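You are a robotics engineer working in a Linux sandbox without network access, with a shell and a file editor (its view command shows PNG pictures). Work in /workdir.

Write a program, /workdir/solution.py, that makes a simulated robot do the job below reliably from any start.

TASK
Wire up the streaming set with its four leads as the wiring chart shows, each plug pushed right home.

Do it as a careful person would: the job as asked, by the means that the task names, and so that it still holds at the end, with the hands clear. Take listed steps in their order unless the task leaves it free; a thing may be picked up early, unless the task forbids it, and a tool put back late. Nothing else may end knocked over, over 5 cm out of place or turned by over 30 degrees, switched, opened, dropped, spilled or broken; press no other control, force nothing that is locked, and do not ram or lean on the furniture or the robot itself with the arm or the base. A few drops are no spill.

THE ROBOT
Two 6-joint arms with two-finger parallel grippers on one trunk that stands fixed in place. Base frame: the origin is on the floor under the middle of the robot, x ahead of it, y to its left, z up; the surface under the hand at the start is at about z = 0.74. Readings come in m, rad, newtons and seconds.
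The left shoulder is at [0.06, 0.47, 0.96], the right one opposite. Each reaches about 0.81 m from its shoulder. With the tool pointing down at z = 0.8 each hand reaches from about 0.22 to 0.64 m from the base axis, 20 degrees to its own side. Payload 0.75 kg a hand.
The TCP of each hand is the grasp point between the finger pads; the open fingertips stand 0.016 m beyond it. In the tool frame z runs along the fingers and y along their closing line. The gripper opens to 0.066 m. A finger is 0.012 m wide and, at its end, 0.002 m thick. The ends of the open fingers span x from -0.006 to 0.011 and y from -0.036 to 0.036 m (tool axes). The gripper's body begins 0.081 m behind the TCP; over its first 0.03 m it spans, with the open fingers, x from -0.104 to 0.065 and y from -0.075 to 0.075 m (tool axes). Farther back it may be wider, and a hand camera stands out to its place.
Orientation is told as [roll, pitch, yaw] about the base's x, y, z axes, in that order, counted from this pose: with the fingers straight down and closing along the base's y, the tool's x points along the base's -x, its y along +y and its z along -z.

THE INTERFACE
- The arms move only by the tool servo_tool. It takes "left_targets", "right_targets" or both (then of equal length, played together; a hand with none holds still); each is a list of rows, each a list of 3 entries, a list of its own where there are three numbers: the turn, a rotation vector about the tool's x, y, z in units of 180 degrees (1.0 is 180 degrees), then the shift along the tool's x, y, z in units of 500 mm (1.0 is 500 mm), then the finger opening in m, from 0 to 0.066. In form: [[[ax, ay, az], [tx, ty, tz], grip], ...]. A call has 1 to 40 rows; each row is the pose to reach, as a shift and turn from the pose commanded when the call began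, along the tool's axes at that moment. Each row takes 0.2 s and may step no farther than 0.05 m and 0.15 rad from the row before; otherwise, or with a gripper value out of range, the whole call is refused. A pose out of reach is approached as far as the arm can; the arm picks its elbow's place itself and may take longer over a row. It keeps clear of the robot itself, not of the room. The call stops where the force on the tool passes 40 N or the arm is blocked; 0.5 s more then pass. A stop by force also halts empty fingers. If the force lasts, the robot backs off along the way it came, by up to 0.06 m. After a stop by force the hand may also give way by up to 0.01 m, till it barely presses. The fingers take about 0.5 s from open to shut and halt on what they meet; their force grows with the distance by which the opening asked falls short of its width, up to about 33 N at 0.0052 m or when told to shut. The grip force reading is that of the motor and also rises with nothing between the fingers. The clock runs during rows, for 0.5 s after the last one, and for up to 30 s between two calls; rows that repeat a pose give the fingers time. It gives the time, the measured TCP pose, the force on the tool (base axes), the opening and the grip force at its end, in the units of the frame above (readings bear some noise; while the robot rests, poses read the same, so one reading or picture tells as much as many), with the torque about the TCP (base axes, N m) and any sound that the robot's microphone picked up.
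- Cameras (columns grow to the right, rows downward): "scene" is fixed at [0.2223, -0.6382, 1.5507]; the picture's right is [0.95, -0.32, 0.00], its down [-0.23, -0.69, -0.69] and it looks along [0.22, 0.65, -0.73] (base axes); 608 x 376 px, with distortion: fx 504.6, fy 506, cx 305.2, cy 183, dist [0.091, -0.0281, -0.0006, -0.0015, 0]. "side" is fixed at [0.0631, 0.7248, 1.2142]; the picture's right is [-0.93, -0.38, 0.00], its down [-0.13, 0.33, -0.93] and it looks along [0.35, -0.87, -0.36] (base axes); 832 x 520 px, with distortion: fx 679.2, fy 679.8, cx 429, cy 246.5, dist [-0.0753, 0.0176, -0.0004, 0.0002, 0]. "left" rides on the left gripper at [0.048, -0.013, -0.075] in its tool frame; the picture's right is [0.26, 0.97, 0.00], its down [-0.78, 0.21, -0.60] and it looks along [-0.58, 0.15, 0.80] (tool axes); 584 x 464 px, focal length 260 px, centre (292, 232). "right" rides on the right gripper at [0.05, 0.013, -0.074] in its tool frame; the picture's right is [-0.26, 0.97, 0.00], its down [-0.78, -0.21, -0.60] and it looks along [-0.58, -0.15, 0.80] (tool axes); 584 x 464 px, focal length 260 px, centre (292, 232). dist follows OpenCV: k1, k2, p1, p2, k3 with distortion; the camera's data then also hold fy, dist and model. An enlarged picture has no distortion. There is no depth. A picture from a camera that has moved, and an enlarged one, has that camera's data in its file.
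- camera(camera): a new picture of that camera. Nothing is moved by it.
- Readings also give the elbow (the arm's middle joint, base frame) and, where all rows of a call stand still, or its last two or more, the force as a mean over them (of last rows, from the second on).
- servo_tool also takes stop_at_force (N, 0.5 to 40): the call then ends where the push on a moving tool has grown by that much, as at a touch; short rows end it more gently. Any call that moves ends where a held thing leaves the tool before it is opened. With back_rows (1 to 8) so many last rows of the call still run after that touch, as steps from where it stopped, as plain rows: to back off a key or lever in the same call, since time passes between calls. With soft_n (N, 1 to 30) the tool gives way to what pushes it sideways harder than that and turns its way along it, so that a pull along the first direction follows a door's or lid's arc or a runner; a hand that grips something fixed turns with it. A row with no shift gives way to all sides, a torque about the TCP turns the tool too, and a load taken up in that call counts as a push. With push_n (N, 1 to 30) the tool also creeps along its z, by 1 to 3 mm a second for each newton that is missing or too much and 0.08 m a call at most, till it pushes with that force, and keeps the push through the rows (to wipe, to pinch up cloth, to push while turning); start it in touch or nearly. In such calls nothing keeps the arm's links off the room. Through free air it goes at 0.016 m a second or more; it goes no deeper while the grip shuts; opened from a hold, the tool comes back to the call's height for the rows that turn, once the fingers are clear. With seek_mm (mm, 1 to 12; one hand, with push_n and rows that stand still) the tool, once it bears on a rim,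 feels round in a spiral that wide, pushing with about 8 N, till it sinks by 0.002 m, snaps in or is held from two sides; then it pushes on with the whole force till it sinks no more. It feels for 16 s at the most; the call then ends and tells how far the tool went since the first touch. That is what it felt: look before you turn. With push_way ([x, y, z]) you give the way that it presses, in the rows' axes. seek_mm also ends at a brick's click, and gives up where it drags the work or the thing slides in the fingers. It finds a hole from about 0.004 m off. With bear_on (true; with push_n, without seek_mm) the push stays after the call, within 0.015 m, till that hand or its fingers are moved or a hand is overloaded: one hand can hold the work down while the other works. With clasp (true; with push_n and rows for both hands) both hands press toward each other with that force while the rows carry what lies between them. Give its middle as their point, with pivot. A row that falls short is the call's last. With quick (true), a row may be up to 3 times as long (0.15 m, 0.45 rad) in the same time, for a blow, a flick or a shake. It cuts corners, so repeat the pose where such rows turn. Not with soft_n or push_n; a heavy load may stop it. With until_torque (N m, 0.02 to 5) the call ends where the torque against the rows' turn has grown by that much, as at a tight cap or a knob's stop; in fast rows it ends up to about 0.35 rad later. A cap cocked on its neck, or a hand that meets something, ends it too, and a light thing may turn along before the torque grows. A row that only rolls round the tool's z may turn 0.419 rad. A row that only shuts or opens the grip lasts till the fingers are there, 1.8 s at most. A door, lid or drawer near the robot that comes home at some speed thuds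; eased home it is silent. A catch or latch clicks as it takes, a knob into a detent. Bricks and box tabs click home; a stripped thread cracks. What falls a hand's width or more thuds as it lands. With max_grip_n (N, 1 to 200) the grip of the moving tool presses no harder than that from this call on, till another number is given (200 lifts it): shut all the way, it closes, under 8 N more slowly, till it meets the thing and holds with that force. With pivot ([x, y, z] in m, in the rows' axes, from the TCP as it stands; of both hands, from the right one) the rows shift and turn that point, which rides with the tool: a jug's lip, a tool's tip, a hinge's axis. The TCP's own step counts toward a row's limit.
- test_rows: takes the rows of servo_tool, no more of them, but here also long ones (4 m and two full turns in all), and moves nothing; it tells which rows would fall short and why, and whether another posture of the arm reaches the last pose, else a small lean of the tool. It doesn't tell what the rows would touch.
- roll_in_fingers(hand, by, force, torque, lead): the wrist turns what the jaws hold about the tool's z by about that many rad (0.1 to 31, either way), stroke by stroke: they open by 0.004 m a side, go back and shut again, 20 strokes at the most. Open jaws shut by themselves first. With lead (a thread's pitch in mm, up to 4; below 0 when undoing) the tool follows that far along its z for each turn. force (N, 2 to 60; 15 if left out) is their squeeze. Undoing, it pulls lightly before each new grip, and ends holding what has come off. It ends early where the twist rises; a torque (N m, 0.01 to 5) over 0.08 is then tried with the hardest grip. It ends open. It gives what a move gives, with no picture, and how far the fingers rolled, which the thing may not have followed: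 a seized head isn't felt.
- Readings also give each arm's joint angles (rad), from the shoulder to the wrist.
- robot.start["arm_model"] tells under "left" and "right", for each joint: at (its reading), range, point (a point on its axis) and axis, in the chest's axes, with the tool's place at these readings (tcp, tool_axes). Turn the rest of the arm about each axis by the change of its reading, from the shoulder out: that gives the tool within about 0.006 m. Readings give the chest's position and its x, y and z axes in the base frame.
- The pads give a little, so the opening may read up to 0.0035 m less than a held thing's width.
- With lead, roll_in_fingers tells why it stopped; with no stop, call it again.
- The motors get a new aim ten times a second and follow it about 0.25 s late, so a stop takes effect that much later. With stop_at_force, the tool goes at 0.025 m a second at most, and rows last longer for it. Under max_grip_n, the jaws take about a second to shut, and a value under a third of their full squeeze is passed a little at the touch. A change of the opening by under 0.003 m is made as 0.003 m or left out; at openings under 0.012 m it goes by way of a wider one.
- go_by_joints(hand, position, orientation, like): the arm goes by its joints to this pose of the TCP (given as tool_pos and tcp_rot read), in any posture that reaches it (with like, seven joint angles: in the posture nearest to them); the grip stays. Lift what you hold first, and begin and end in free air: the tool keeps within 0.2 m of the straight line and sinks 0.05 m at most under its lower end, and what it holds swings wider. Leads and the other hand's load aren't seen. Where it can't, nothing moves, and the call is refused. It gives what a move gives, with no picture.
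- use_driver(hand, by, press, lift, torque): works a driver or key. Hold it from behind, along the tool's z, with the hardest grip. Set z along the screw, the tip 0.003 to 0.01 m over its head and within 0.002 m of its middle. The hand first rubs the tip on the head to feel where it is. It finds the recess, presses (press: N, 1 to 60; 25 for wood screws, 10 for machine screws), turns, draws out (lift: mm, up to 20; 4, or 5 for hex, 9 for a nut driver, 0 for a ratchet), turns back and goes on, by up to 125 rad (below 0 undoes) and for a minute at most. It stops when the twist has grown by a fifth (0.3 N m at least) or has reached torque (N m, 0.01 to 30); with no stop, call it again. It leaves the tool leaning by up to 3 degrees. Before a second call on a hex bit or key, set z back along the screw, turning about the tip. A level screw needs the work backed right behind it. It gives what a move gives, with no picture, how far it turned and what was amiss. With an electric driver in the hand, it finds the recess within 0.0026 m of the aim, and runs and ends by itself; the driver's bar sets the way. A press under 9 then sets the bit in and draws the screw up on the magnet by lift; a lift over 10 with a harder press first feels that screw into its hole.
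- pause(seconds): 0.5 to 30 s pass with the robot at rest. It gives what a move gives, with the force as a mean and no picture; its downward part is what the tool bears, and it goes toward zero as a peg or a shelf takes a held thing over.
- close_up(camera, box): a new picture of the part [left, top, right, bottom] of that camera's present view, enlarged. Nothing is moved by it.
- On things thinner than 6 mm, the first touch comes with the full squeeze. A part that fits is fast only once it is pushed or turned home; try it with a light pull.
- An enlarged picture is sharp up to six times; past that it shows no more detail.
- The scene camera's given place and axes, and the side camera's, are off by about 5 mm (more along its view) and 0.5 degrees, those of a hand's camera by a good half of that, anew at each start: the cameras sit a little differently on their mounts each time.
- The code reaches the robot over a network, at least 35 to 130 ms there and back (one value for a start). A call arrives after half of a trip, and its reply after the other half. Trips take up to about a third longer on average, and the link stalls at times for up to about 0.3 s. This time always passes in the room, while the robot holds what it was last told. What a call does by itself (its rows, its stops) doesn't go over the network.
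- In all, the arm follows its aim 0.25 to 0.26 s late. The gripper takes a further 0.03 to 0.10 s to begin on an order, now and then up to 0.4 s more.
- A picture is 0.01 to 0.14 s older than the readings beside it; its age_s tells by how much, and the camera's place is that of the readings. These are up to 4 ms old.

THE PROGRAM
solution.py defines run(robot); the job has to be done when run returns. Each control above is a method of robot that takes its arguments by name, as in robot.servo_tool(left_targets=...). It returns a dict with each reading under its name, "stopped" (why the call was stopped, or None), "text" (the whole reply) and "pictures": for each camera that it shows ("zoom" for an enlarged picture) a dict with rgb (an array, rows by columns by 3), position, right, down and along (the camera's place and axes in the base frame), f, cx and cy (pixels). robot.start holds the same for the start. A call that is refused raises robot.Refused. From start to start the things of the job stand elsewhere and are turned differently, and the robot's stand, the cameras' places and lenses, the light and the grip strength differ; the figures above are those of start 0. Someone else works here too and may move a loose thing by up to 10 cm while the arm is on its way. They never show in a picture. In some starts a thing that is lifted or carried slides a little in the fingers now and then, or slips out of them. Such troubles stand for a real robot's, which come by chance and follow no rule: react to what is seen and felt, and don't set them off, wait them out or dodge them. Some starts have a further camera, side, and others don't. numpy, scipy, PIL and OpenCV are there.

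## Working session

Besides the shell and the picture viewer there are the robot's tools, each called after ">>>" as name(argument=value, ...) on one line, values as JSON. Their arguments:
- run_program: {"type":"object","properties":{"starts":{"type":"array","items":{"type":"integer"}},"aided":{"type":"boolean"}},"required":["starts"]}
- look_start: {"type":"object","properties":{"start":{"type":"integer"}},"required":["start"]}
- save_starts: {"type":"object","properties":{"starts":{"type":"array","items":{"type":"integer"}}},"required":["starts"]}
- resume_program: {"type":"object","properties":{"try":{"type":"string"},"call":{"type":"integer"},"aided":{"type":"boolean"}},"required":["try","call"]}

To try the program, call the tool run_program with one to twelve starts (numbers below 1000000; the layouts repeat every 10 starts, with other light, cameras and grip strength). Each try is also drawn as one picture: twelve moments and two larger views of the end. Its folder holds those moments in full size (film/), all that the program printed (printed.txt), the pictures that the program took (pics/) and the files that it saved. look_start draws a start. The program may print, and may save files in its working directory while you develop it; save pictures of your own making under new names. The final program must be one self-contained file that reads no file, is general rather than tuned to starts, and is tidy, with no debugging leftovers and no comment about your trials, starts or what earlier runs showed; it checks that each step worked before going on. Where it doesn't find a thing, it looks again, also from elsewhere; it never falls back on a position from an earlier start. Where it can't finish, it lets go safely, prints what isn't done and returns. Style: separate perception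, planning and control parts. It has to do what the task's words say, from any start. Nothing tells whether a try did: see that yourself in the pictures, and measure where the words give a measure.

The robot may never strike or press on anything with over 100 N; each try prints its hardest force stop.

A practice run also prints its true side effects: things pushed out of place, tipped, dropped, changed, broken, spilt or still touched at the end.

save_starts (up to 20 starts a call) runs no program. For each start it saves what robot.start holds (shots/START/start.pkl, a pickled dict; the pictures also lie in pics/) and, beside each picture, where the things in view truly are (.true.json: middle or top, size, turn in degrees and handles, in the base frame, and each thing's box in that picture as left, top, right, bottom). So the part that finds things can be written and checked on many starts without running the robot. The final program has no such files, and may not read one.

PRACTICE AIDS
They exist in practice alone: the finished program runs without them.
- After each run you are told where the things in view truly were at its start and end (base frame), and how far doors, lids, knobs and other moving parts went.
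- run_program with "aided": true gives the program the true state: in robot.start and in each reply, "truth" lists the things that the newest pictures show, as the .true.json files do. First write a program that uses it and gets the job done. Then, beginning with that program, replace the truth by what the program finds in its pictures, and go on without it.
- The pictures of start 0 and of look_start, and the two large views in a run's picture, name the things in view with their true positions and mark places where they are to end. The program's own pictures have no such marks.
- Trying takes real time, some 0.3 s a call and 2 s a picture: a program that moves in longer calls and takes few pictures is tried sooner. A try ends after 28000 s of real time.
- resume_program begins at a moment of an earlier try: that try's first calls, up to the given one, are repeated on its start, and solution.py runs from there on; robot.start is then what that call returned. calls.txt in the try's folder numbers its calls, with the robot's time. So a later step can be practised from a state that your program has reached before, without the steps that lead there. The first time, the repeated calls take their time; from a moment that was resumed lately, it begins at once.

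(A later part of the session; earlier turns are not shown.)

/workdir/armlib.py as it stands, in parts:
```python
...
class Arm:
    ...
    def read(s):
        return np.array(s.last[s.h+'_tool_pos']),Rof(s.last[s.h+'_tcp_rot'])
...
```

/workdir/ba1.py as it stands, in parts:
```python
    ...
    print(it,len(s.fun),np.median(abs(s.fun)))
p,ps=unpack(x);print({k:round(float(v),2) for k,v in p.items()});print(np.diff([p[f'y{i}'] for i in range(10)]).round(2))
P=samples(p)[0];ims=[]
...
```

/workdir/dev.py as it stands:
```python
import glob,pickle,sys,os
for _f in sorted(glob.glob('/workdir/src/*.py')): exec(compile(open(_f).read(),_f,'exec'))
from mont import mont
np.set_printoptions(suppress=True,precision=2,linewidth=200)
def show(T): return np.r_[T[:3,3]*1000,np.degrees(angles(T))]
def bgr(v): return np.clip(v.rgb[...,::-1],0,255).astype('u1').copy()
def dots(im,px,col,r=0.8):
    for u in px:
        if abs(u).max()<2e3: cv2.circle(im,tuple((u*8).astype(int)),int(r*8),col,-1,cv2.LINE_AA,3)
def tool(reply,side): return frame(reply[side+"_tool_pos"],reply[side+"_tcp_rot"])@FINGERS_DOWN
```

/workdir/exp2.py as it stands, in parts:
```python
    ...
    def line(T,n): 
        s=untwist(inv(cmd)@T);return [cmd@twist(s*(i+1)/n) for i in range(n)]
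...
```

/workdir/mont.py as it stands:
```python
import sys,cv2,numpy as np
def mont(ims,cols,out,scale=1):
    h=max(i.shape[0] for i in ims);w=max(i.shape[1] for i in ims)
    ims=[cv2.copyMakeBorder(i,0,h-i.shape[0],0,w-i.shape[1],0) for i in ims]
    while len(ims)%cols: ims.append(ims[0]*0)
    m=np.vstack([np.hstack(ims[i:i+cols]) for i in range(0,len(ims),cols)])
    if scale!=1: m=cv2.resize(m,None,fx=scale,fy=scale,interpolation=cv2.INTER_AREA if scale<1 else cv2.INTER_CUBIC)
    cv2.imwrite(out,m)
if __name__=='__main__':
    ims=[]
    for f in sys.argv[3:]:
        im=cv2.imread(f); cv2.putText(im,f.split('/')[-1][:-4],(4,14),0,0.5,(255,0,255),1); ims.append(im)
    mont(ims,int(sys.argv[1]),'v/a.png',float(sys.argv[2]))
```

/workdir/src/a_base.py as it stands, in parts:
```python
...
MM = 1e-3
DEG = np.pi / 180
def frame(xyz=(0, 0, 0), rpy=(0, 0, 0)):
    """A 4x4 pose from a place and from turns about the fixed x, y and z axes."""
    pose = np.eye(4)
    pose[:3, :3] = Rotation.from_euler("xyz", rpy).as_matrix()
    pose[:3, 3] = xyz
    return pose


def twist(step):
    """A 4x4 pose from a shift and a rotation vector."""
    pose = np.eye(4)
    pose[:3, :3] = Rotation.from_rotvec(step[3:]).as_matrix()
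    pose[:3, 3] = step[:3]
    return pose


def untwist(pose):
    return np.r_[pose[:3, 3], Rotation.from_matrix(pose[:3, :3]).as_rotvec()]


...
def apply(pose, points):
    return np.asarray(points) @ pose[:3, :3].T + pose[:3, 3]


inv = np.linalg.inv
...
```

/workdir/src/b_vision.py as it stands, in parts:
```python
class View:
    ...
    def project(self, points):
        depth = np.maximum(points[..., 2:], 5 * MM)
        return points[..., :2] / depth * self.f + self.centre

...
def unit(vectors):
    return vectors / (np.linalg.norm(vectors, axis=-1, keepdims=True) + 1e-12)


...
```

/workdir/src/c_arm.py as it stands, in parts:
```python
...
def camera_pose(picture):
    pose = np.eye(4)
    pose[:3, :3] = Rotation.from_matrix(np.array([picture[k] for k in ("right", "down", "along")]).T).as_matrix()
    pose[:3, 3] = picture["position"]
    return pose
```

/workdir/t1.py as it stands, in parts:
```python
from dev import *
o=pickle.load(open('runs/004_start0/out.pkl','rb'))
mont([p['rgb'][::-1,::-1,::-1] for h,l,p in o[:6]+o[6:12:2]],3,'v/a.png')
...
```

```bash
cd /workdir; cat > src/b_kin.py <<'EOF'


class Kinematics:
    """The arm's six joints, as the robot describes them."""

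    def __init__(self, start, side):
        model = start["arm_model"][side]
        self.used = np.flatnonzero(np.linalg.norm(model["axis"], axis=1) > 0.5)
        chest = np.eye(4)
        chest[:3, :3], chest[:3, 3] = np.array(start["chest axes"]).T, start["chest position"]
        tool = np.eye(4)
        tool[:3, :3] = Rotation.from_matrix(np.array(model["tool_axes"]).T).as_matrix()
        tool[:3, 3] = model["tcp"]
        self.tool = chest @ tool
        self.axes = unit(np.array(model["axis"])[self.used] @ chest[:3, :3].T)
        self.points = apply(chest, np.array(model["point"])[self.used])
        self.zero = np.array(model["at"])[self.used]
        self.limits = np.array(model["range"])[self.used]

    def forward(self, joints):
        """The tool's pose, and its shift and turn (base axes) for a radian of each joint."""
        moved, axes, points = np.eye(4), [], []
        for axis, point, turn in zip(self.axes, self.points, joints - self.zero):
            axes.append(moved[:3, :3] @ axis)
            points.append(apply(moved, point))
            moved = moved @ frame(point) @ twist(np.r_[0, 0, 0, axis * turn]) @ frame(-point)
        pose = moved @ self.tool
        return pose, np.c_[np.cross(axes, pose[:3, 3] - np.array(points)), axes].T

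    def solve(self, target, joints):
        """Joint angles for a tool pose, and whether they reach it."""
        for _ in range(30):
            pose, jacobian = self.forward(joints)
            error = np.r_[target[:3, 3] - pose[:3, 3], untwist(target @ inv(pose))[3:]]
            if abs(error).max() < 1e-6:
                return joints, True
            step = np.linalg.solve(jacobian.T @ jacobian + 1e-6 * np.eye(6), jacobian.T @ error)
            joints = np.clip(joints + step / max(1.0, abs(step).max() / 0.3), *self.limits.T)
        return joints, False
EOF
cat > t2.py <<'EOF'
from dev import *
m,o=pickle.load(open('runs/005_start0/out.pkl','rb'))
st=pickle.load(open('shots/0/start.pkl','rb'));K=Kinematics(st,'left')
qp=None
for tag,cmd,l in o[:62]+o[100:]:
    qr=np.array(l['left_joint angles'])[K.used]
    q,_=K.solve(tool(l,'left'),qr);qc,_=K.solve(cmd,q)
    J=K.forward(q)[1];tau=J.T@np.r_[l['left_wrist_force'],l['left_torque']]
    if qp is not None: print(tag,'dq',np.round((q-qp)*1000).astype(int),'e',np.round((qc-q)*1000,1),'tau',tau.round(2), np.round((q-qr)*1000).astype(int) if tag=='far' else '')
    else: print(q,np.round((q-qr)*1000))
    qp=q
EOF
python3 t2.py
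```

```text
[ 0.87  0.53  1.73 -0.69  0.63  1.39] [ 0. -1.  1. -1. -1.  0.]
rand dq [  0  11   1 -28  -4  20] e [-3.7  7.4  5.6 -2.7 -5.5  2.2] tau [-0.23 -1.06 -0.42 -0.19  0.17 -0.08] 
rand dq [ 1  0 29 -9  7 19] e [  7.8 -16.2   9.5  -8.7   3.4  13.3] tau [ 0.18 -0.03 -1.84 -0.29 -1.03 -0.02] 
rand dq [ -4  -1 -50  49  33 -58] e [-7.  -7.2 -5.4 -2.9 -1.8 -6.5] tau [0.34 1.39 1.83 0.42 0.49 0.02] 
rand dq [ -2   0  53 -46 -65  40] e [ -6.  -18.9  15.2  -6.6  -9.7   8.5] tau [ 0.5   0.63 -1.36 -0.15 -0.9  -0.04] 
rand dq [ 9  0 -7  6 39 12] e [ 6.1 -8.9 -5.2 -2.2  1.8  1.6] tau [-0.37  1.11  1.5   0.15  0.54 -0.05] 
rand dq [-13  -1 -26  46  -9 -62] e [-3.5 -0.  -7.  -8.9 -1.2  3.3] tau [0.15 0.53 1.32 0.3  0.57 0.05] 
rand dq [  0   1  -2 -41 -29  19] e [ -3.5   4.6  13.7 -16.3  -5.5  19. ] tau [ 0.45 -1.35 -1.48 -0.26 -0.45 -0.08] 
rand dq [  0   0  18  28  15 -13] e [ 4.2 -3.7  9.  -1.4  6.8 -0.1] tau [ 0.49 -0.48 -1.3  -0.19 -0.66 -0.04] 
rand dq [  6  -1  16 -34   7  53] e [  6.3  -3.9  10.7 -15.2  -1.1  14.4] tau [ 0.12 -0.24 -1.21 -0.2  -0.53 -0.02] 
rand dq [ -6   1 -22   6  -7 -10] e [-7.6 -0.4 -3.5 -7.7 -5.   0.2] tau [0.1  0.48 1.55 0.29 0.68 0.02] 
rand dq [ -2  31 -41  25  20 -21] e [ 5.9  6.3 -7.7 -0.8  3.8 -2.2] tau [0.03 0.5  2.15 0.39 0.96 0.03] 
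rand dq [  8 -10  51 -35  -3  33] e [  6.8 -17.5   8.4  -7.7   4.7   8.4] tau [ 0.56  0.71 -1.58 -0.19 -1.09 -0.04] 
rand dq [  6   6 -21 -14   0   9] e [ 5.4  6.9 -8.8  1.1  1.5  1.2] tau [-0.93 -0.47  1.51  0.07  1.14 -0.02] 
rand dq [-13 -23  31   9 -20   1] e [ -4.7 -17.7   8.6   2.6   2.   -4.3] tau [ 0.96  1.04 -1.42 -0.14 -1.15 -0.08] 
rand dq [ -5  -1  -8  15 -13 -48] e [ -6.7  -5.1  -9.7   2.6  -0.6 -13.8] tau [-0.1   0.48  1.06  0.33  0.46  0.16] 
rand dq [  0  -3  -1  24  25 -14] e [  2.1 -16.6   4.3  -9.3   5.4   5.6] tau [ 0.71  0.89 -0.84 -0.04 -0.87 -0.04] 
rand dq [ 20   1 -22  16  40   1] e [ 7.5 -5.9 -8.4 -6.6  4.3  3.4] tau [0.27 1.44 1.59 0.38 0.34 0.03] 
rand dq [  0  19 -22 -21 -10  19] e [  2.9   7.6  -3.8 -19.9  -3.4  18.5] tau [-0.67 -0.04  1.73  0.15  1.12 -0.04] 
rand dq [-21  -9  -1  29  -9 -47] e [ -3.3 -18.7  10.6  -8.4  -5.5   6.2] tau [ 0.58  0.76 -1.19 -0.03 -0.92  0.06] 
rand dq [ 11   4   5 -23 -22  36] e [  2.3   7.5  13.8  -0.8 -10.4  -0.8] tau [ 0.07 -1.41 -1.27 -0.27 -0.25 -0.05] 
rand dq [  1   2  25 -14  17  35] e [  7.3 -18.2  15.3 -16.8  -2.9  17.6] tau [ 0.26  0.48 -1.83 -0.27 -1.18 -0.03] 
rand dq [  0  -1  -6  -1  11 -16] e [ -0.7 -19.3  -6.5  -5.4  -1.7  -5.9] tau [-0.12  1.73  1.41  0.37  0.23  0.1 ] 
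rand dq [ -7 -14  24  26 -47 -31] e [ -7.  -17.9  11.    2.4  -2.2 -14. ] tau [ 0.44  0.86 -1.42 -0.11 -1.01  0.02] 
rand dq [-16   0 -24  13  19 -30] e [-6.5 -5.2 -6.  -5.7 -1.4 -1.9] tau [0.3  1.4  2.1  0.44 0.61 0.03] 
rand dq [ 37  -5   9 -37  17  63] e [  4.4 -18.   12.4 -10.1   2.3   5.5] tau [ 0.69  0.62 -1.49 -0.13 -1.17 -0.02] 
rand dq [-4 -1  5  5  0  7] e [-6.2 -3.9 -7.7  3.4  3.6  1. ] tau [-0.36  0.66  1.03  0.04  0.46 -0.05] 
rand dq [  0  -1 -11  16  28 -12] e [ 5.9  2.5 -9.6 -5.1 11.1 -0.4] tau [-0.2   0.57  1.22  0.21  0.48  0.03] 
rand dq [-14  25 -12  -7 -42   3] e [ -5.3   8.7  -7.2 -13.3  -4.5   8.9] tau [-0.2  -0.02  1.75  0.18  1.03 -0.07] 
rand dq [  0   0  30 -10 -17   5] e [  2.5 -15.4  13.8 -12.4  -3.5   5.6] tau [ 0.14  0.26 -1.57 -0.25 -0.86 -0.02] 
rand dq [ 16 -26  11 -43   4  46] e [  4.7 -18.3  11.9 -10.    0.1   8.3] tau [ 0.26  0.76 -1.5  -0.2  -1.05 -0.02] 
rand dq [  0  15 -37  37  18 -49] e [ -5.2  10.  -11.6  -3.2   6.1  -2.7] tau [-0.95  0.88  2.39  0.25  1.18  0.02] 
rand dq [-12   0  27 -50 -16  55] e [ -6.  -15.6  10.4  -4.3  -0.8   4.3] tau [ 0.41  0.41 -1.38 -0.18 -0.88 -0.03] 
rand dq [  5  -6  14   6 -17   3] e [  4.9 -16.3   9.7  -0.2  -5.5   1.3] tau [ 0.53  0.67 -1.49 -0.24 -1.   -0.09] 
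rand dq [  0  -1  -6  18  31 -41] e [ -1.  -14.6  -9.   -7.1   4.7   2.5] tau [-0.24  1.88  1.44  0.25  0.22  0.02] 
rand dq [  4   0 -19  10  11  -2] e [ 7.1  8.3 -9.4 -1.   7.3 -4. ] tau [-0.62  0.2   1.72  0.28  0.89  0.09] 
rand dq [-16 -19  38   4 -36 -12] e [ -6.3 -18.7  12.1  -1.8  -3.6  -5.5] tau [ 0.34  0.82 -1.29 -0.07 -0.91  0.05] 
rand dq [ -1  -3  -8  29 -17  -2] e [  6.   -0.9 -11.6  -6.7   2.5  12. ] tau [-0.74  0.62  1.12 -0.07  0.63 -0.1 ] 
rand dq [  0   1 -11  15  23 -31] e [ -7.5   1.3 -11.8   5.3   2.7 -16.4] tau [-0.38  0.98  1.85  0.25  0.74  0.04] 
rand dq [ 11  20 -56  19  67 -30] e [ 5.3  7.4 -7.9 -5.   1.5 -2.7] tau [-0.61  0.3   2.18  0.3   1.2   0.06] 
rand dq [ 12  -1   7 -75 -14  95] e [  7.4  -8.4  10.4 -18.3   1.   20.7] tau [ 0.18 -0.25 -1.67 -0.34 -0.8  -0.07] 
rest dq [ 0 -1  1  0  0  1] e [  7.2  -7.9   9.4 -17.9   1.2  20. ] tau [ 0.12 -0.72 -1.6  -0.3  -0.63 -0.01] 
rest dq [ 0 -1  2 -1 -1  0] e [  7.   -7.2   7.7 -17.1   2.4  19.6] tau [ 0.07  0.01 -0.98 -0.24 -0.47 -0.07] 
rest dq [0 0 0 0 0 0] e [  6.5  -7.6   8.1 -17.    2.2  19.1] tau [ 0.47  0.05 -1.27 -0.16 -0.71 -0.04] 
rest dq [0 0 1 0 0 1] e [  6.2  -7.3   7.4 -16.8   2.2  18.5] tau [-0.14  0.41 -0.71 -0.2  -0.43 -0.06] 
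ramp dq [  7  -7  61   3 -35  14] e [  4.3 -17.2   7.9   3.9  -0.3  -4.8] tau [ 0.59  0.07 -1.93 -0.28 -1.09 -0.05] 
ramp dq [ 0 -1  3 -1 -3  0] e [  0.5 -13.   -0.6   7.8   3.  -11.2] tau [ 0.64  0.67 -0.46  0.03 -0.51 -0.  ] 
ramp dq [ 0  0 -1  4  2 -2] e [ -3.  -10.2  -4.9   6.4   1.2 -15.4] tau [ 0.39  1.5   0.88  0.28 -0.06  0.03] 
ramp dq [ -1  -1  -2   5  -2 -10] e [ -6.2  -5.9  -9.1   4.    3.8 -11.7] tau [-0.4   1.21  1.61  0.27  0.52  0.04] 
ramp dq [ -5   0 -10  13   6 -18] e [-4.9 -2.3 -5.1 -6.1 -2.  -0.4] tau [0.06 0.89 1.64 0.34 0.54 0.03] 
ramp dq [-1  0 -9  4  2 -6] e [-7.2  0.6 -1.8 -7.4 -3.5 -0.8] tau [0.02 0.91 2.02 0.42 0.74 0.05] 
ramp dq [-5  0 -1  1 -1 -4] e [-6.   3.8 -7.  -5.5 -2.4 -3.7] tau [-0.09  0.42  1.7   0.32  0.77  0.05] 
ramp dq [ -4   1 -10   6   1 -10] e [-5.9  5.8 -3.3 -8.1 -3.  -0.2] tau [-0.27  0.1   1.97  0.33  1.01  0.06] 
ramp dq [-2  2 -3  2 -1 -4] e [-7.5  7.  -6.1 -6.7 -1.6 -3.3] tau [-0.42  0.26  1.94  0.28  0.98  0.04] 
ramp dq [-5  4 -7  4  0 -9] e [-5.6  6.6 -4.8 -7.8 -1.3 -0.5] tau [-0.54  0.07  2.03  0.29  1.11  0.05] 
ramp dq [-2  4 -6  2  2 -4] e [-7.2  6.2 -5.3 -6.3 -2.4 -3.4] tau [-0.17  0.14  1.6   0.31  0.83  0.06] 
ramp dq [-2  2 -4  2 -1 -5] e [-8.4  7.3 -7.6 -5.5 -1.2 -5.5] tau [-0.5   0.25  2.01  0.25  1.04  0.02] 
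ramp dq [-4  4 -8  1  1 -6] e [-7.7  6.4 -5.9 -3.  -1.1 -6.7] tau [ 0.19 -0.1   1.72  0.37  0.82  0.05] 
ramp dq [-2  4 -7  3  1 -7] e [-8.9  6.  -5.1 -3.2 -1.5 -6.5] tau [-0.28  0.14  2.01  0.28  1.06  0.03] 
ramp dq [ -5   3  -7   7   2 -10] e [-7.5  5.9 -4.5 -6.6 -3.1 -3.3] tau [-0.12  0.15  2.05  0.35  1.03  0.05] 
ramp dq [-4  0 -3  4  0 -8] e [-6.6  9.4 -7.8 -7.3 -1.9 -1.8] tau [-0.31  0.12  1.89  0.29  0.99  0.04] 
far dq [ 151  232 -440   96  253  -14] e [ 5.1  3.5 -4.  -0.3 -4.7 -5.1] tau [-0.88  0.69  2.45  0.24  1.63  0.01] [ 0 -1  2 -1 -1  1]
rand dq [ 13  -2 -11   5  38 -20] e [  4.6 -12.5  -1.1  -2.6  -5.7  -5.2] tau [-0.57  1.05  1.51  0.14  0.77  0.03] 
rand dq [  0   1  66 -83 -75  85] e [  1.  -24.2   9.4  -4.1  -2.1   3.1] tau [ 0.44 -0.05 -2.3  -0.35 -1.65 -0.04] 
rest dq [ 0 -1  2  0  0  0] e [  1.1 -22.9   7.6  -3.9  -1.6   2.8] tau [ 0.25  0.71 -1.62 -0.22 -1.37 -0.01] 
rest dq [ 0 -1  0  0  0  0] e [  0.9 -22.1   7.3  -4.1  -2.1   3. ] tau [ 0.52  0.13 -1.69 -0.23 -1.28 -0.05] 
rest dq [ 1 -2  2  0  0  1] e [  0.4 -20.5   5.6  -4.   -2.3   2.5] tau [-0.02  0.62 -1.16 -0.19 -1.01 -0.01] 
rest dq [ 0 -1  1 -1  0  1] e [ -0.1 -19.7   4.7  -2.6  -2.3   1.1] tau [-0.08  0.56 -0.83 -0.19 -0.76 -0.05] 
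ramp dq [ 10  -1  -7  66  23 -24] e [  4.9 -16.8  -6.4  -1.    0.5  -6.6] tau [-0.2   1.17  1.16  0.23  0.4   0.05] 
ramp dq [ 1  0 -7  1  3 -1] e [  0.2 -13.6  -5.6  -0.5  -1.7 -11.1] tau [-0.17  1.37  1.73  0.36  0.71  0.08] 
ramp dq [ 0 -2 -4  4 -1 -9] e [-2.6 -8.6 -8.4 -2.3 -0.  -8. ] tau [-0.23  1.71  1.91  0.35  0.73  0.04] 
ramp dq [ 0  0 -6  1  1 -7] e [-5.8 -5.1 -8.9 -1.8  0.1 -6.3] tau [-0.59  0.73  1.54  0.19  0.88  0.07] 
ramp dq [-2  1 -7  1  2 -2] e [-7.4 -2.7 -8.9 -0.4 -1.2 -9.3] tau [-0.58  1.12  1.83  0.24  0.95  0.06] 
ramp dq [-4  0 -7  3  2 -6] e [-7.   0.4 -8.5 -1.3 -1.8 -8.7] tau [-0.47  0.83  2.24  0.32  1.32  0.03] 
ramp dq [-4 -1 -8  3  1 -6] e [-6.1  4.6 -7.2 -2.4 -1.5 -8.3] tau [-0.96  0.08  2.06  0.16  1.57  0.04] 
ramp dq [-2  2 -5  2  1 -5] e [-7.1  6.1 -8.6 -2.6 -1.2 -9.1] tau [-0.4   0.57  2.35  0.36  1.5   0.04] 
ramp dq [-4  2 -5  2  1 -7] e [ -6.1   7.9 -10.3  -2.8  -0.8  -8. ] tau [-0.78  0.36  2.04  0.21  1.44  0.06] 
ramp dq [ -2   5 -10   3   3  -6] e [-6.9  6.4 -7.4 -3.3 -2.3 -7.8] tau [-0.36  0.23  2.18  0.28  1.51  0.02] 
ramp dq [-2  6 -9  2  2 -5] e [-7.8  4.4 -5.1 -3.2 -3.1 -8.5] tau [-0.55  0.2   1.99  0.21  1.42  0.03] 
ramp dq [-5  3 -5  1  0 -4] e [-6.   5.5 -7.6 -2.6 -2.  -9.6] tau [-0.51  0.86  2.39  0.39  1.49  0.11] 
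ramp dq [-2  5 -9  2  3 -4] e [ -7.6   4.4  -6.1  -2.4  -3.1 -11. ] tau [-0.58  0.69  2.46  0.31  1.61  0.03] 
ramp dq [-4  0 -3  2  1 -6] e [ -6.6   7.7 -10.   -2.3  -2.2 -10.5] tau [-0.47  0.49  2.4   0.34  1.65  0.06] 
ramp dq [-3  4 -9  3  2 -8] e [-7.2  7.1 -8.2 -3.1 -2.6 -8.2] tau [-0.69  0.33  2.24  0.25  1.62  0.06] 
ramp dq [-3  5 -7  2  0 -5] e [-7.1  6.2 -8.6 -2.5 -1.4 -9.1] tau [0.12 0.7  2.28 0.45 1.42 0.05] 
```

```bash
cd /workdir; cat > t3.py <<'EOF'
from dev import *
o=pickle.load(open('runs/004_start0/out.pkl','rb'))
ims=[]
for k in(0,2,4,9):
    im=(255*(o[k][2]['rgb'][::-1,::-1,::-1]/255.)**0.5).astype('u1')[:320]
    im=cv2.resize(im,None,fx=1.6,fy=1.6,interpolation=cv2.INTER_CUBIC)
    for u in range(0,584,50): cv2.line(im,(int(u*1.6),0),(int(u*1.6),8),(0,0,255)); cv2.putText(im,str(u),(int(u*1.6),20),0,.35,(0,0,255))
    for u in range(0,320,50): cv2.line(im,(0,int(u*1.6)),(8,int(u*1.6)),(0,0,255)); cv2.putText(im,str(u),(10,int(u*1.6)),0,.35,(0,0,255))
    ims.append(im)
mont(ims,2,'v/a.png')
EOF
python3 t3.py
```

```text
(no output)
```

View /workdir/v/a.png

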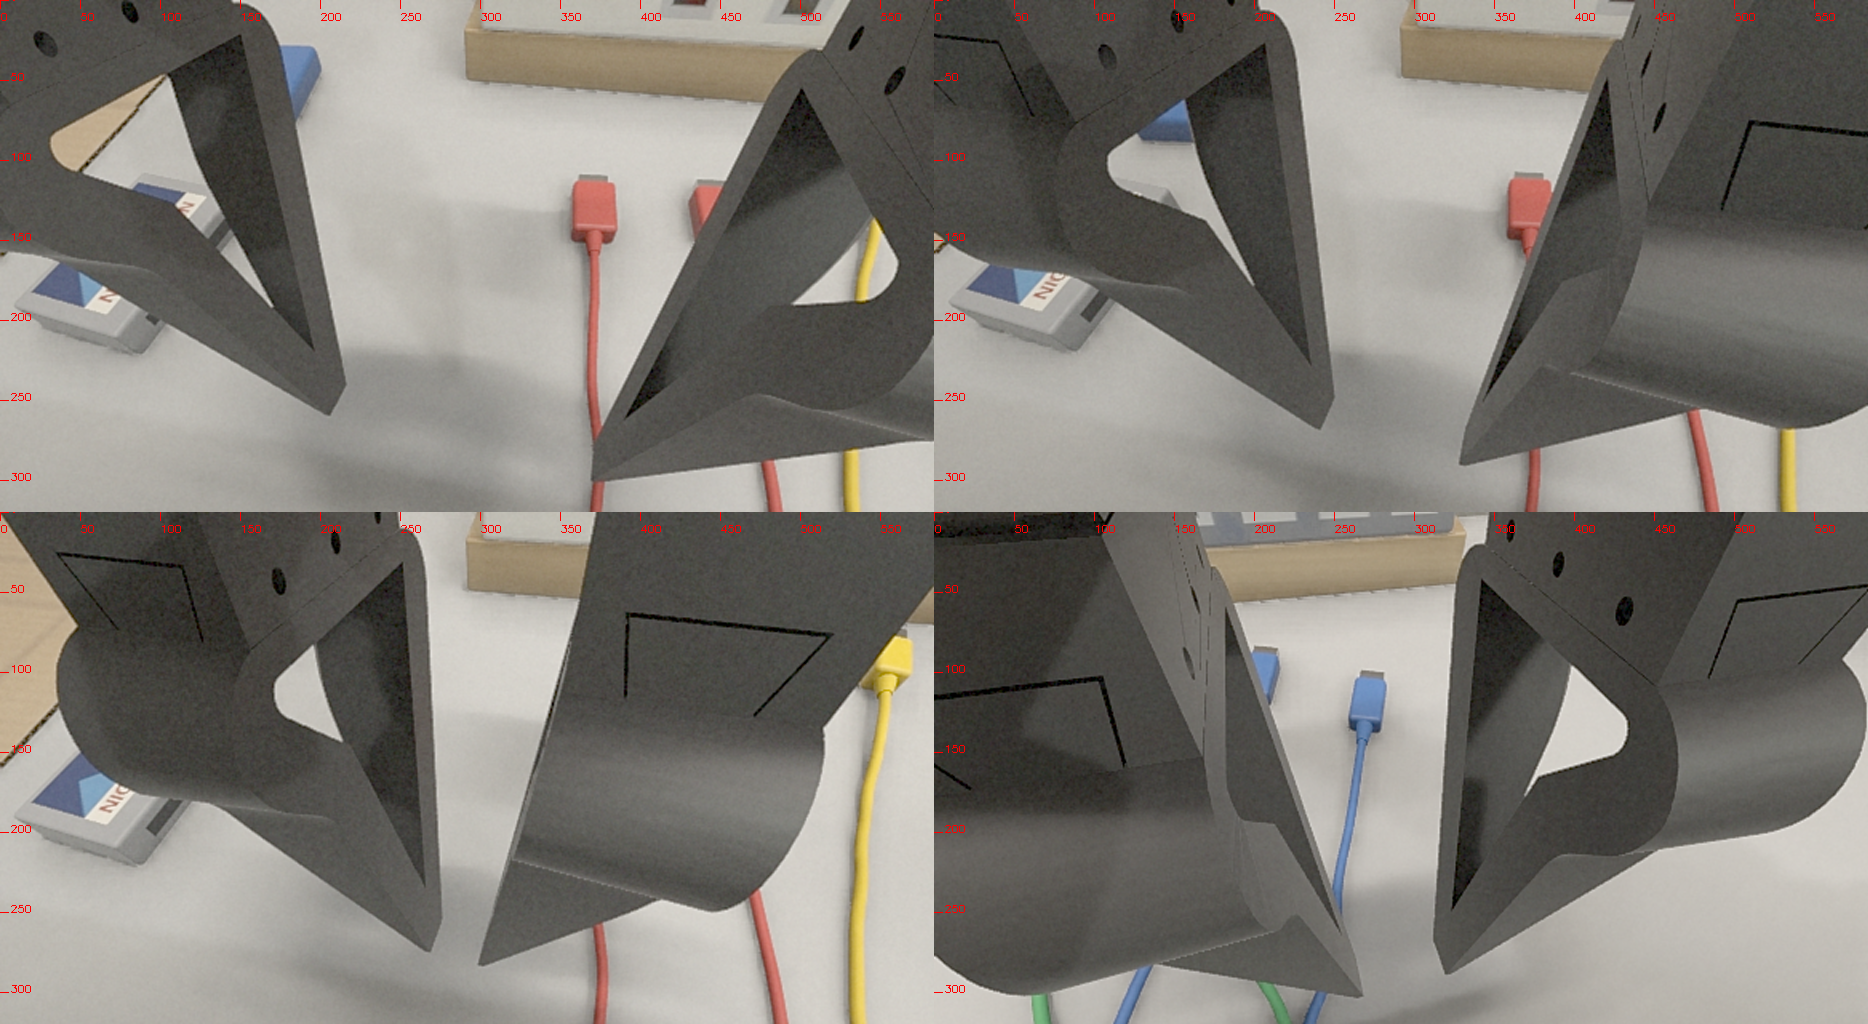

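```bash
cd /workdir; cat > t4.py <<'EOF'
from dev import *
from scipy.optimize import least_squares
o=pickle.load(open('runs/004_start0/out.pkl','rb'))[:12]
par=dict(tip=16,w0=6,t0=2,z1=-35,w1=27,z2=-30,w2=24,t2=18,xb=22,zb=-38,rb=9,tb=20,z3=-70,x3=22,xf=-14)
def hulls(p):
    A=[(s*p['w0'],t,p['tip']) for s in(-1,1) for t in(0,p['t0'])]+[(s*p['w1'],0,p['z1']) for s in(-1,1)]+[(s*p['w2'],p['t2'],p['z2']) for s in(-1,1)]
    a=np.radians([-30,0,30,60,90])
    B=[(p['xb']+p['rb']*np.cos(b),t,p['zb']+p['rb']*np.sin(b)) for b in a for t in(0,p['tb'])]+[(x,t,p['z3']) for x in(p['x3'],p['xf']) for t in(0,p['tb'])]+[(p['xf'],t,p['z1']) for t in(0,p['tb'])]
    return np.array(A)*MM,np.array(B)*MM
D=[]
for h,l,pic in o:
    v=View(pic);g=cv2.GaussianBlur(v.rgb.max(-1),(0,0),.8)
    sat=(v.rgb.max(-1)-v.rgb.min(-1))
    m=((g<66)&(sat<16)).astype('u1');m=cv2.morphologyEx(m,cv2.MORPH_OPEN,np.ones((2,2)))
    n,lab,st,_=cv2.connectedComponentsWithStats(1-m,connectivity=4)
    for i in range(1,n):
        if st[i,4]<7000 and st[i,1]>100 and st[i,1]+st[i,3]<460 and st[i,0]>0 and st[i,0]+st[i,2]<584: m[lab==i]=1
    sd=cv2.distanceTransform(1-m,cv2.DIST_L2,5)-cv2.distanceTransform(m,cv2.DIST_L2,5)
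    D.append((h,l[h+'_finger_gap'],v,inv(inv(tool(l,h))@camera_pose(pic)),cv2.GaussianBlur(sd,(0,0),.8)))
names=[k for k in par if k not in('tip','w0','t0','z3')]
def polys(x,k):
    p=dict(par);p.update(zip(names,x));h,gap,v,T,sd=D[k]
    e=x[len(names):].reshape(2,6)[int(h=='right')]*np.r_[[MM]*3,[DEG*.1]*3]
    out=[]
    for s in(-1,1):
        for H in hulls(p):
            out.append(v.project(apply(twist(e)@T,(H+[0,gap/2,0])*[1,s,1])))
    return out
x=np.r_[[par[k] for k in names],np.zeros(12)].astype(float)
for it in range(8):
    S=[]
    for k in range(12):
        ps=polys(x,k);hs=[cv2.convexHull(p.astype('f4'),returnPoints=False)[:,0] for p in ps]
        for i,(p,h) in enumerate(zip(ps,hs)):
            A=[]
            for a,b in zip(h,np.roll(h,-1)):
                n=int(np.linalg.norm(p[a]-p[b])/4)+1
                for w in (np.arange(n)+.5)/n:
                    q=p[a]*(1-w)+p[b]*w
                    if 3<q[0]<580 and 3<q[1]<440 and all(cv2.pointPolygonTest(ps[j][hs[j]].astype('f4'),tuple(q),True)<-1 for j in range(4) if j!=i): A.append((a,b,w))
            if A: A=np.array(A);S.append((k,i,A[:,0].astype(int),A[:,1].astype(int),A[:,2:]))
    from scipy.ndimage import map_coordinates
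    x0=x.copy()
    def res(x):
        P=[polys(x,k) for k in range(12)]
        return np.concatenate([map_coordinates(D[k][4],(P[k][i][a]*(1-w)+P[k][i][b]*w).T[::-1],order=1,mode='nearest') for k,i,a,b,w in S]+[x[len(names):]*.3,(x-x0)*.3])
    s=least_squares(res,x,loss='cauchy',f_scale=max(1,8-2*it),max_nfev=8,diff_step=None);x=s.x;print(np.median(abs(s.fun)))
print(dict(zip(names,x.round(2))),x[len(names):].reshape(2,6))
ims=[]
for k in(0,2,4,6,9,10):
    im=(255*(bgr(D[k][2])/255.)**.5).astype('u1')
    for p in polys(x,k): cv2.polylines(im,[(cv2.convexHull(p.astype('f4'))*8).astype('i4')],True,(0,0,255),1,cv2.LINE_AA,3)
    ims.append(im[::-1,::-1])
mont(ims,3,'v/a.png')
EOF
time python3 t4.py
```

```text
6.156405925750732
4.45228385925293
4.360259056091309
4.521746635437012
5.066493034362793
5.215086460113525
5.354519367218018
5.49202823638916
{'z1': np.float64(15.78), 'w1': np.float64(-0.77), 'z2': np.float64(8.64), 'w2': np.float64(1.51), 't2': np.float64(-0.34), 'xb': np.float64(30.27), 'zb': np.float64(-58.54), 'rb': np.float64(-1.07), 'tb': np.float64(23.19), 'x3': np.float64(22.97), 'xf': np.float64(-4.04)} [[-1.28 -0.44  9.42 -1.06 15.34  0.05]
 [ 2.8  -7.27  4.42  5.96 -4.02  0.72]]
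real	0m5.648s
user	0m9.263s
sys	0m0.211s
```

View /workdir/v/a.png

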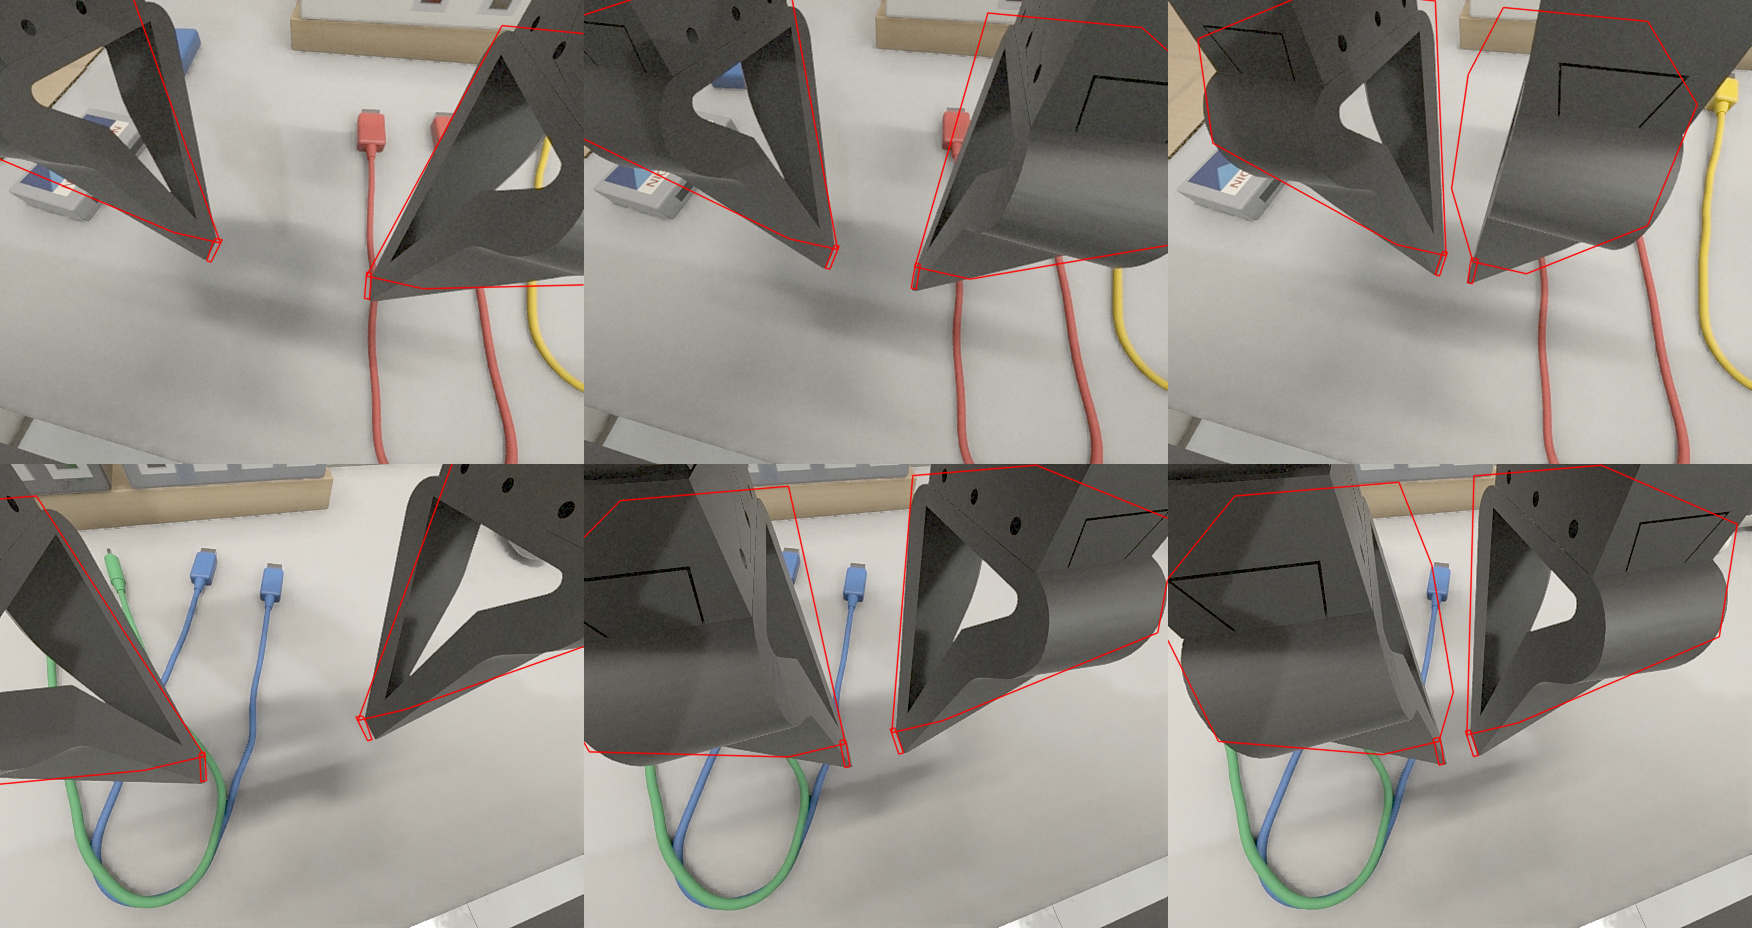

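```bash
cd /workdir; cat > t5.py <<'EOF'
from dev import *
from scipy.optimize import least_squares
o=pickle.load(open('runs/004_start0/out.pkl','rb'))[:12]
obs={'A':[(1,0,206,259),(1,2,241,268),(1,4,269,274),(-1,0,370,301),(-1,2,329,290),(-1,4,299,283)],
'B':[(1,0,216,240),(1,2,250,248),(1,4,276,253)],
'C':[(1,0,150,21),(1,2,207,26),(1,4,252,31),(-1,0,502,55),(-1,2,421,45)],
'D':[(1,0,100,169),(1,2,158,182),(1,4,205,191),(-1,0,476,246),(-1,2,381,229),(-1,4,320,216)],
'E':[(1,2,88,76),(1,4,155,87),(-1,2,447,130),(-1,4,347,112)],
'F':[(1,4,48,71),(-1,4,515,134)],
'top':[(1,0,172,20),(1,2,224,22),(1,4,265,30),(-1,0,497,38),(-1,2,422,32)],
'bulgelow':[(1,4,95,177),(-1,4,448,249),(1,2,40,165),(-1,2,535,267)],
'outer':[(1,4,138,186),(1,2,95,177),(-1,4,412,243),(-1,2,480,255)]}
for n,L in obs.items():
    def res(P):
        r=[]
        for s,k,u,v in L:
            h,l,p=o[k];T=inv(inv(tool(l,h))@camera_pose(p))
            r+=list(View(p).project(apply(T,(P*MM+[0,l['left_finger_gap']/2,0])*[1,s,1]))-[583-u,463-v])
        return r
    s=least_squares(res,np.zeros(3));print(n,s.x,s.fun)
EOF
python3 t5.py
```

```text
A [ 8.12 -1.52  9.37] [ 1.66 -0.91 -3.09 -0.41 -4.92 -2.49 -5.27 -0.4  -1.89  0.74  0.44  0.57]
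B [-6.24  2.55 17.95] [ 0.06 -0.25 -0.23  0.9   0.17 -0.64]
C [-14.39   4.36 -56.17] [ 2.67 -1.7  -4.56 -0.43 -9.67 -0.75 -7.48 -1.21 -1.46 -0.45]
D [ 17.91   3.65 -39.89] [  5.42  -2.22  -5.72  -0.75 -12.76  -3.74  -6.37  -2.59  -5.29   2.54   0.22   1.07]
E [ 20.14   4.95 -59.76] [ 3.23 -1.4  -8.18 -2.44 -7.48  3.17  3.6  -1.89]
F [ 20.05  21.8  -60.05] [ 0.04 -0.28 -0.03  0.21]
top [-25.     5.59 -54.64] [ 2.27  3.25 -3.2   2.18 -6.69  5.69 -2.55 -7.51 -1.82 -4.54]
bulgelow [ 24.09  21.65 -45.18] [-0.98 -1.24  2.61 -0.21 -1.08 -0.69 -3.92  1.03]
outer [ 19.19  19.26 -39.03] [-4.49 -1.86  1.42  0.31  1.87  0.75 -4.09 -0.47]
```

```bash
cd /workdir; cat >> t5.py <<'EOF'
N=list(obs)
def res(x):
    r=[]
    for i,n in enumerate(N):
        for s,k,u,v in obs[n]:
            h,l,p=o[k];T=twist(np.r_[x[-3:]*MM,0,0,0])@inv(inv(tool(l,h))@camera_pose(p))
            r+=list((View(p).project(apply(T,(x[3*i:3*i+3]*MM+[0,l['left_finger_gap']/2,0])*[1,s,1]))-[583-u,463-v])*(1 if i<6 else .2))
    return r+list(x[-3:]*.1)+[x[0]+x[3],x[2]-x[5],(x[2]-16)*.5]
s=least_squares(res,np.zeros(3*len(N)+3));print(dict(zip(N+['m'],s.x.reshape(-1,3))),s.fun)
EOF
python3 t5.py | tail -5
```

```text
bulgelow [ 24.09  21.65 -45.18] [-0.98 -1.24  2.61 -0.21 -1.08 -0.69 -3.92  1.03]
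outer [ 19.19  19.26 -39.03] [-4.49 -1.86  1.42  0.31  1.87  0.75 -4.09 -0.47]
{'A': array([ 5.14,  0.03, 16.13]), 'B': array([-5.18,  0.28, 16.39]), 'C': array([-20.21,   7.  , -54.73]), 'D': array([ 15.83,   5.73, -37.41]), 'E': array([ 17.04,   7.13, -58.25]), 'F': array([ 16.32,  25.89, -58.21]), 'top': array([-32.09,   8.41, -52.99]), 'bulgelow': array([ 21.55,  25.86, -41.95]), 'outer': array([ 16.05,  23.15, -35.04]), 'm': array([1.68, 0.45, 0.74])} [ 0.9  -1.12 -0.73  0.04 -0.11 -1.39 -0.16  0.81 -0.36  0.98 -0.52  0.27  0.49 -0.14 -0.26  0.92 -0.21 -0.71  1.06 -1.28 -0.33  0.33 -0.58  0.53  0.96  0.28 -1.07  0.02  5.14 -2.14 -0.63  0.21 -3.14
 -1.79  3.85 -0.38 -2.81  2.99 -2.23  0.64  1.56 -1.53 -1.   -1.21  0.44  4.34 -0.79 -2.19  0.04 -0.28 -0.03  0.21  0.1   0.72  0.08  0.57  0.26  1.36  0.96 -1.25 -0.32 -0.83  0.88 -0.01 -0.25 -0.17
 -0.36 -0.18  0.47  0.44  0.02 -0.17  0.12  0.02 -0.2   0.05  0.22  0.1   0.17  0.04  0.07 -0.04 -0.26  0.07]
```

```bash
cd /workdir; python3 - <<'EOF'
s=open('t4.py').read()
a=s.index('par=dict');b=s.index('D=[]')
s=s[:a]+'''par=dict(tip=16,w0=5.3,t0=2,ti=0.1,slope=0.1,xf=-31,zf=-50,xn=16,zn=-37,z2=-35,t2=23,x2=16,xb=13,zb=-49,rb=10,tb=26,z3=-72,x3=15,xk=-30,xq=-10)
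def hulls(p):
    ins=lambda z:p['ti']+p['slope']*(16-z)
    A=[(s*p['w0'],t+p['ti'],p['tip']) for s in(-1,1) for t in(0,p['t0'])]+[(p['xf'],ins(p['zf']),p['zf']),(p['xn'],ins(p['zn']),p['zn']),(p['x2'],p['t2'],p['z2']),(p['xk'],ins(-58),-58),(p['xq'],p['tb'],-58)]
    a=np.radians([-60,-20,15,45,75])
    B=[(p['xb']+p['rb']*np.cos(b),t,p['zb']+p['rb']*np.sin(b)) for b in a for t in(ins(p['zb']+p['rb']*np.sin(b)),p['tb'])]+[(x,t,p['z3']) for x in(p['x3'],-20) for t in(ins(p['z3']),p['tb'])]+[(-20,ins(-50),-50)]
    return np.array(A)*MM,np.array(B)*MM
'''+s[b:]
s=s.replace("('tip','w0','t0','z3')","('tip','t0','z3')").replace("np.zeros(12)].astype","1.7,.45,.7,np.zeros(9)].astype").replace("f_scale=max(1,8-2*it)","f_scale=max(1,4-it)").replace("(x-x0)*.3","(x-x0)*1.5").replace("range(8)","range(10)").replace("x.round(2)))","x.round(2).tolist()))")
open('t4.py','w').write(s)
EOF
time python3 t4.py
```

```text
1.0888886451721191
1.0294397473335266
0.9114423990249634
0.7691808640956879
0.7705332040786743
0.7696560919284821
0.7515890598297119
0.7525287866592407
0.7603038847446442
0.7627730776441819
{'w0': 4.73, 'ti': 0.13, 'slope': 0.1, 'xf': -28.62, 'zf': -53.43, 'xn': 15.52, 'zn': -37.05, 'z2': -34.06, 't2': 22.73, 'x2': 15.61, 'xb': 18.41, 'zb': -50.14, 'rb': 6.79, 'tb': 25.55, 'x3': 13.32, 'xk': -26.59, 'xq': -44.48} [[ 2.32  0.17  3.   -0.86  0.02  4.18]
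 [ 0.08 -7.06 -1.46  2.54  4.22 -0.27]]
real	0m7.715s
user	0m12.299s
sys	0m0.261s
```

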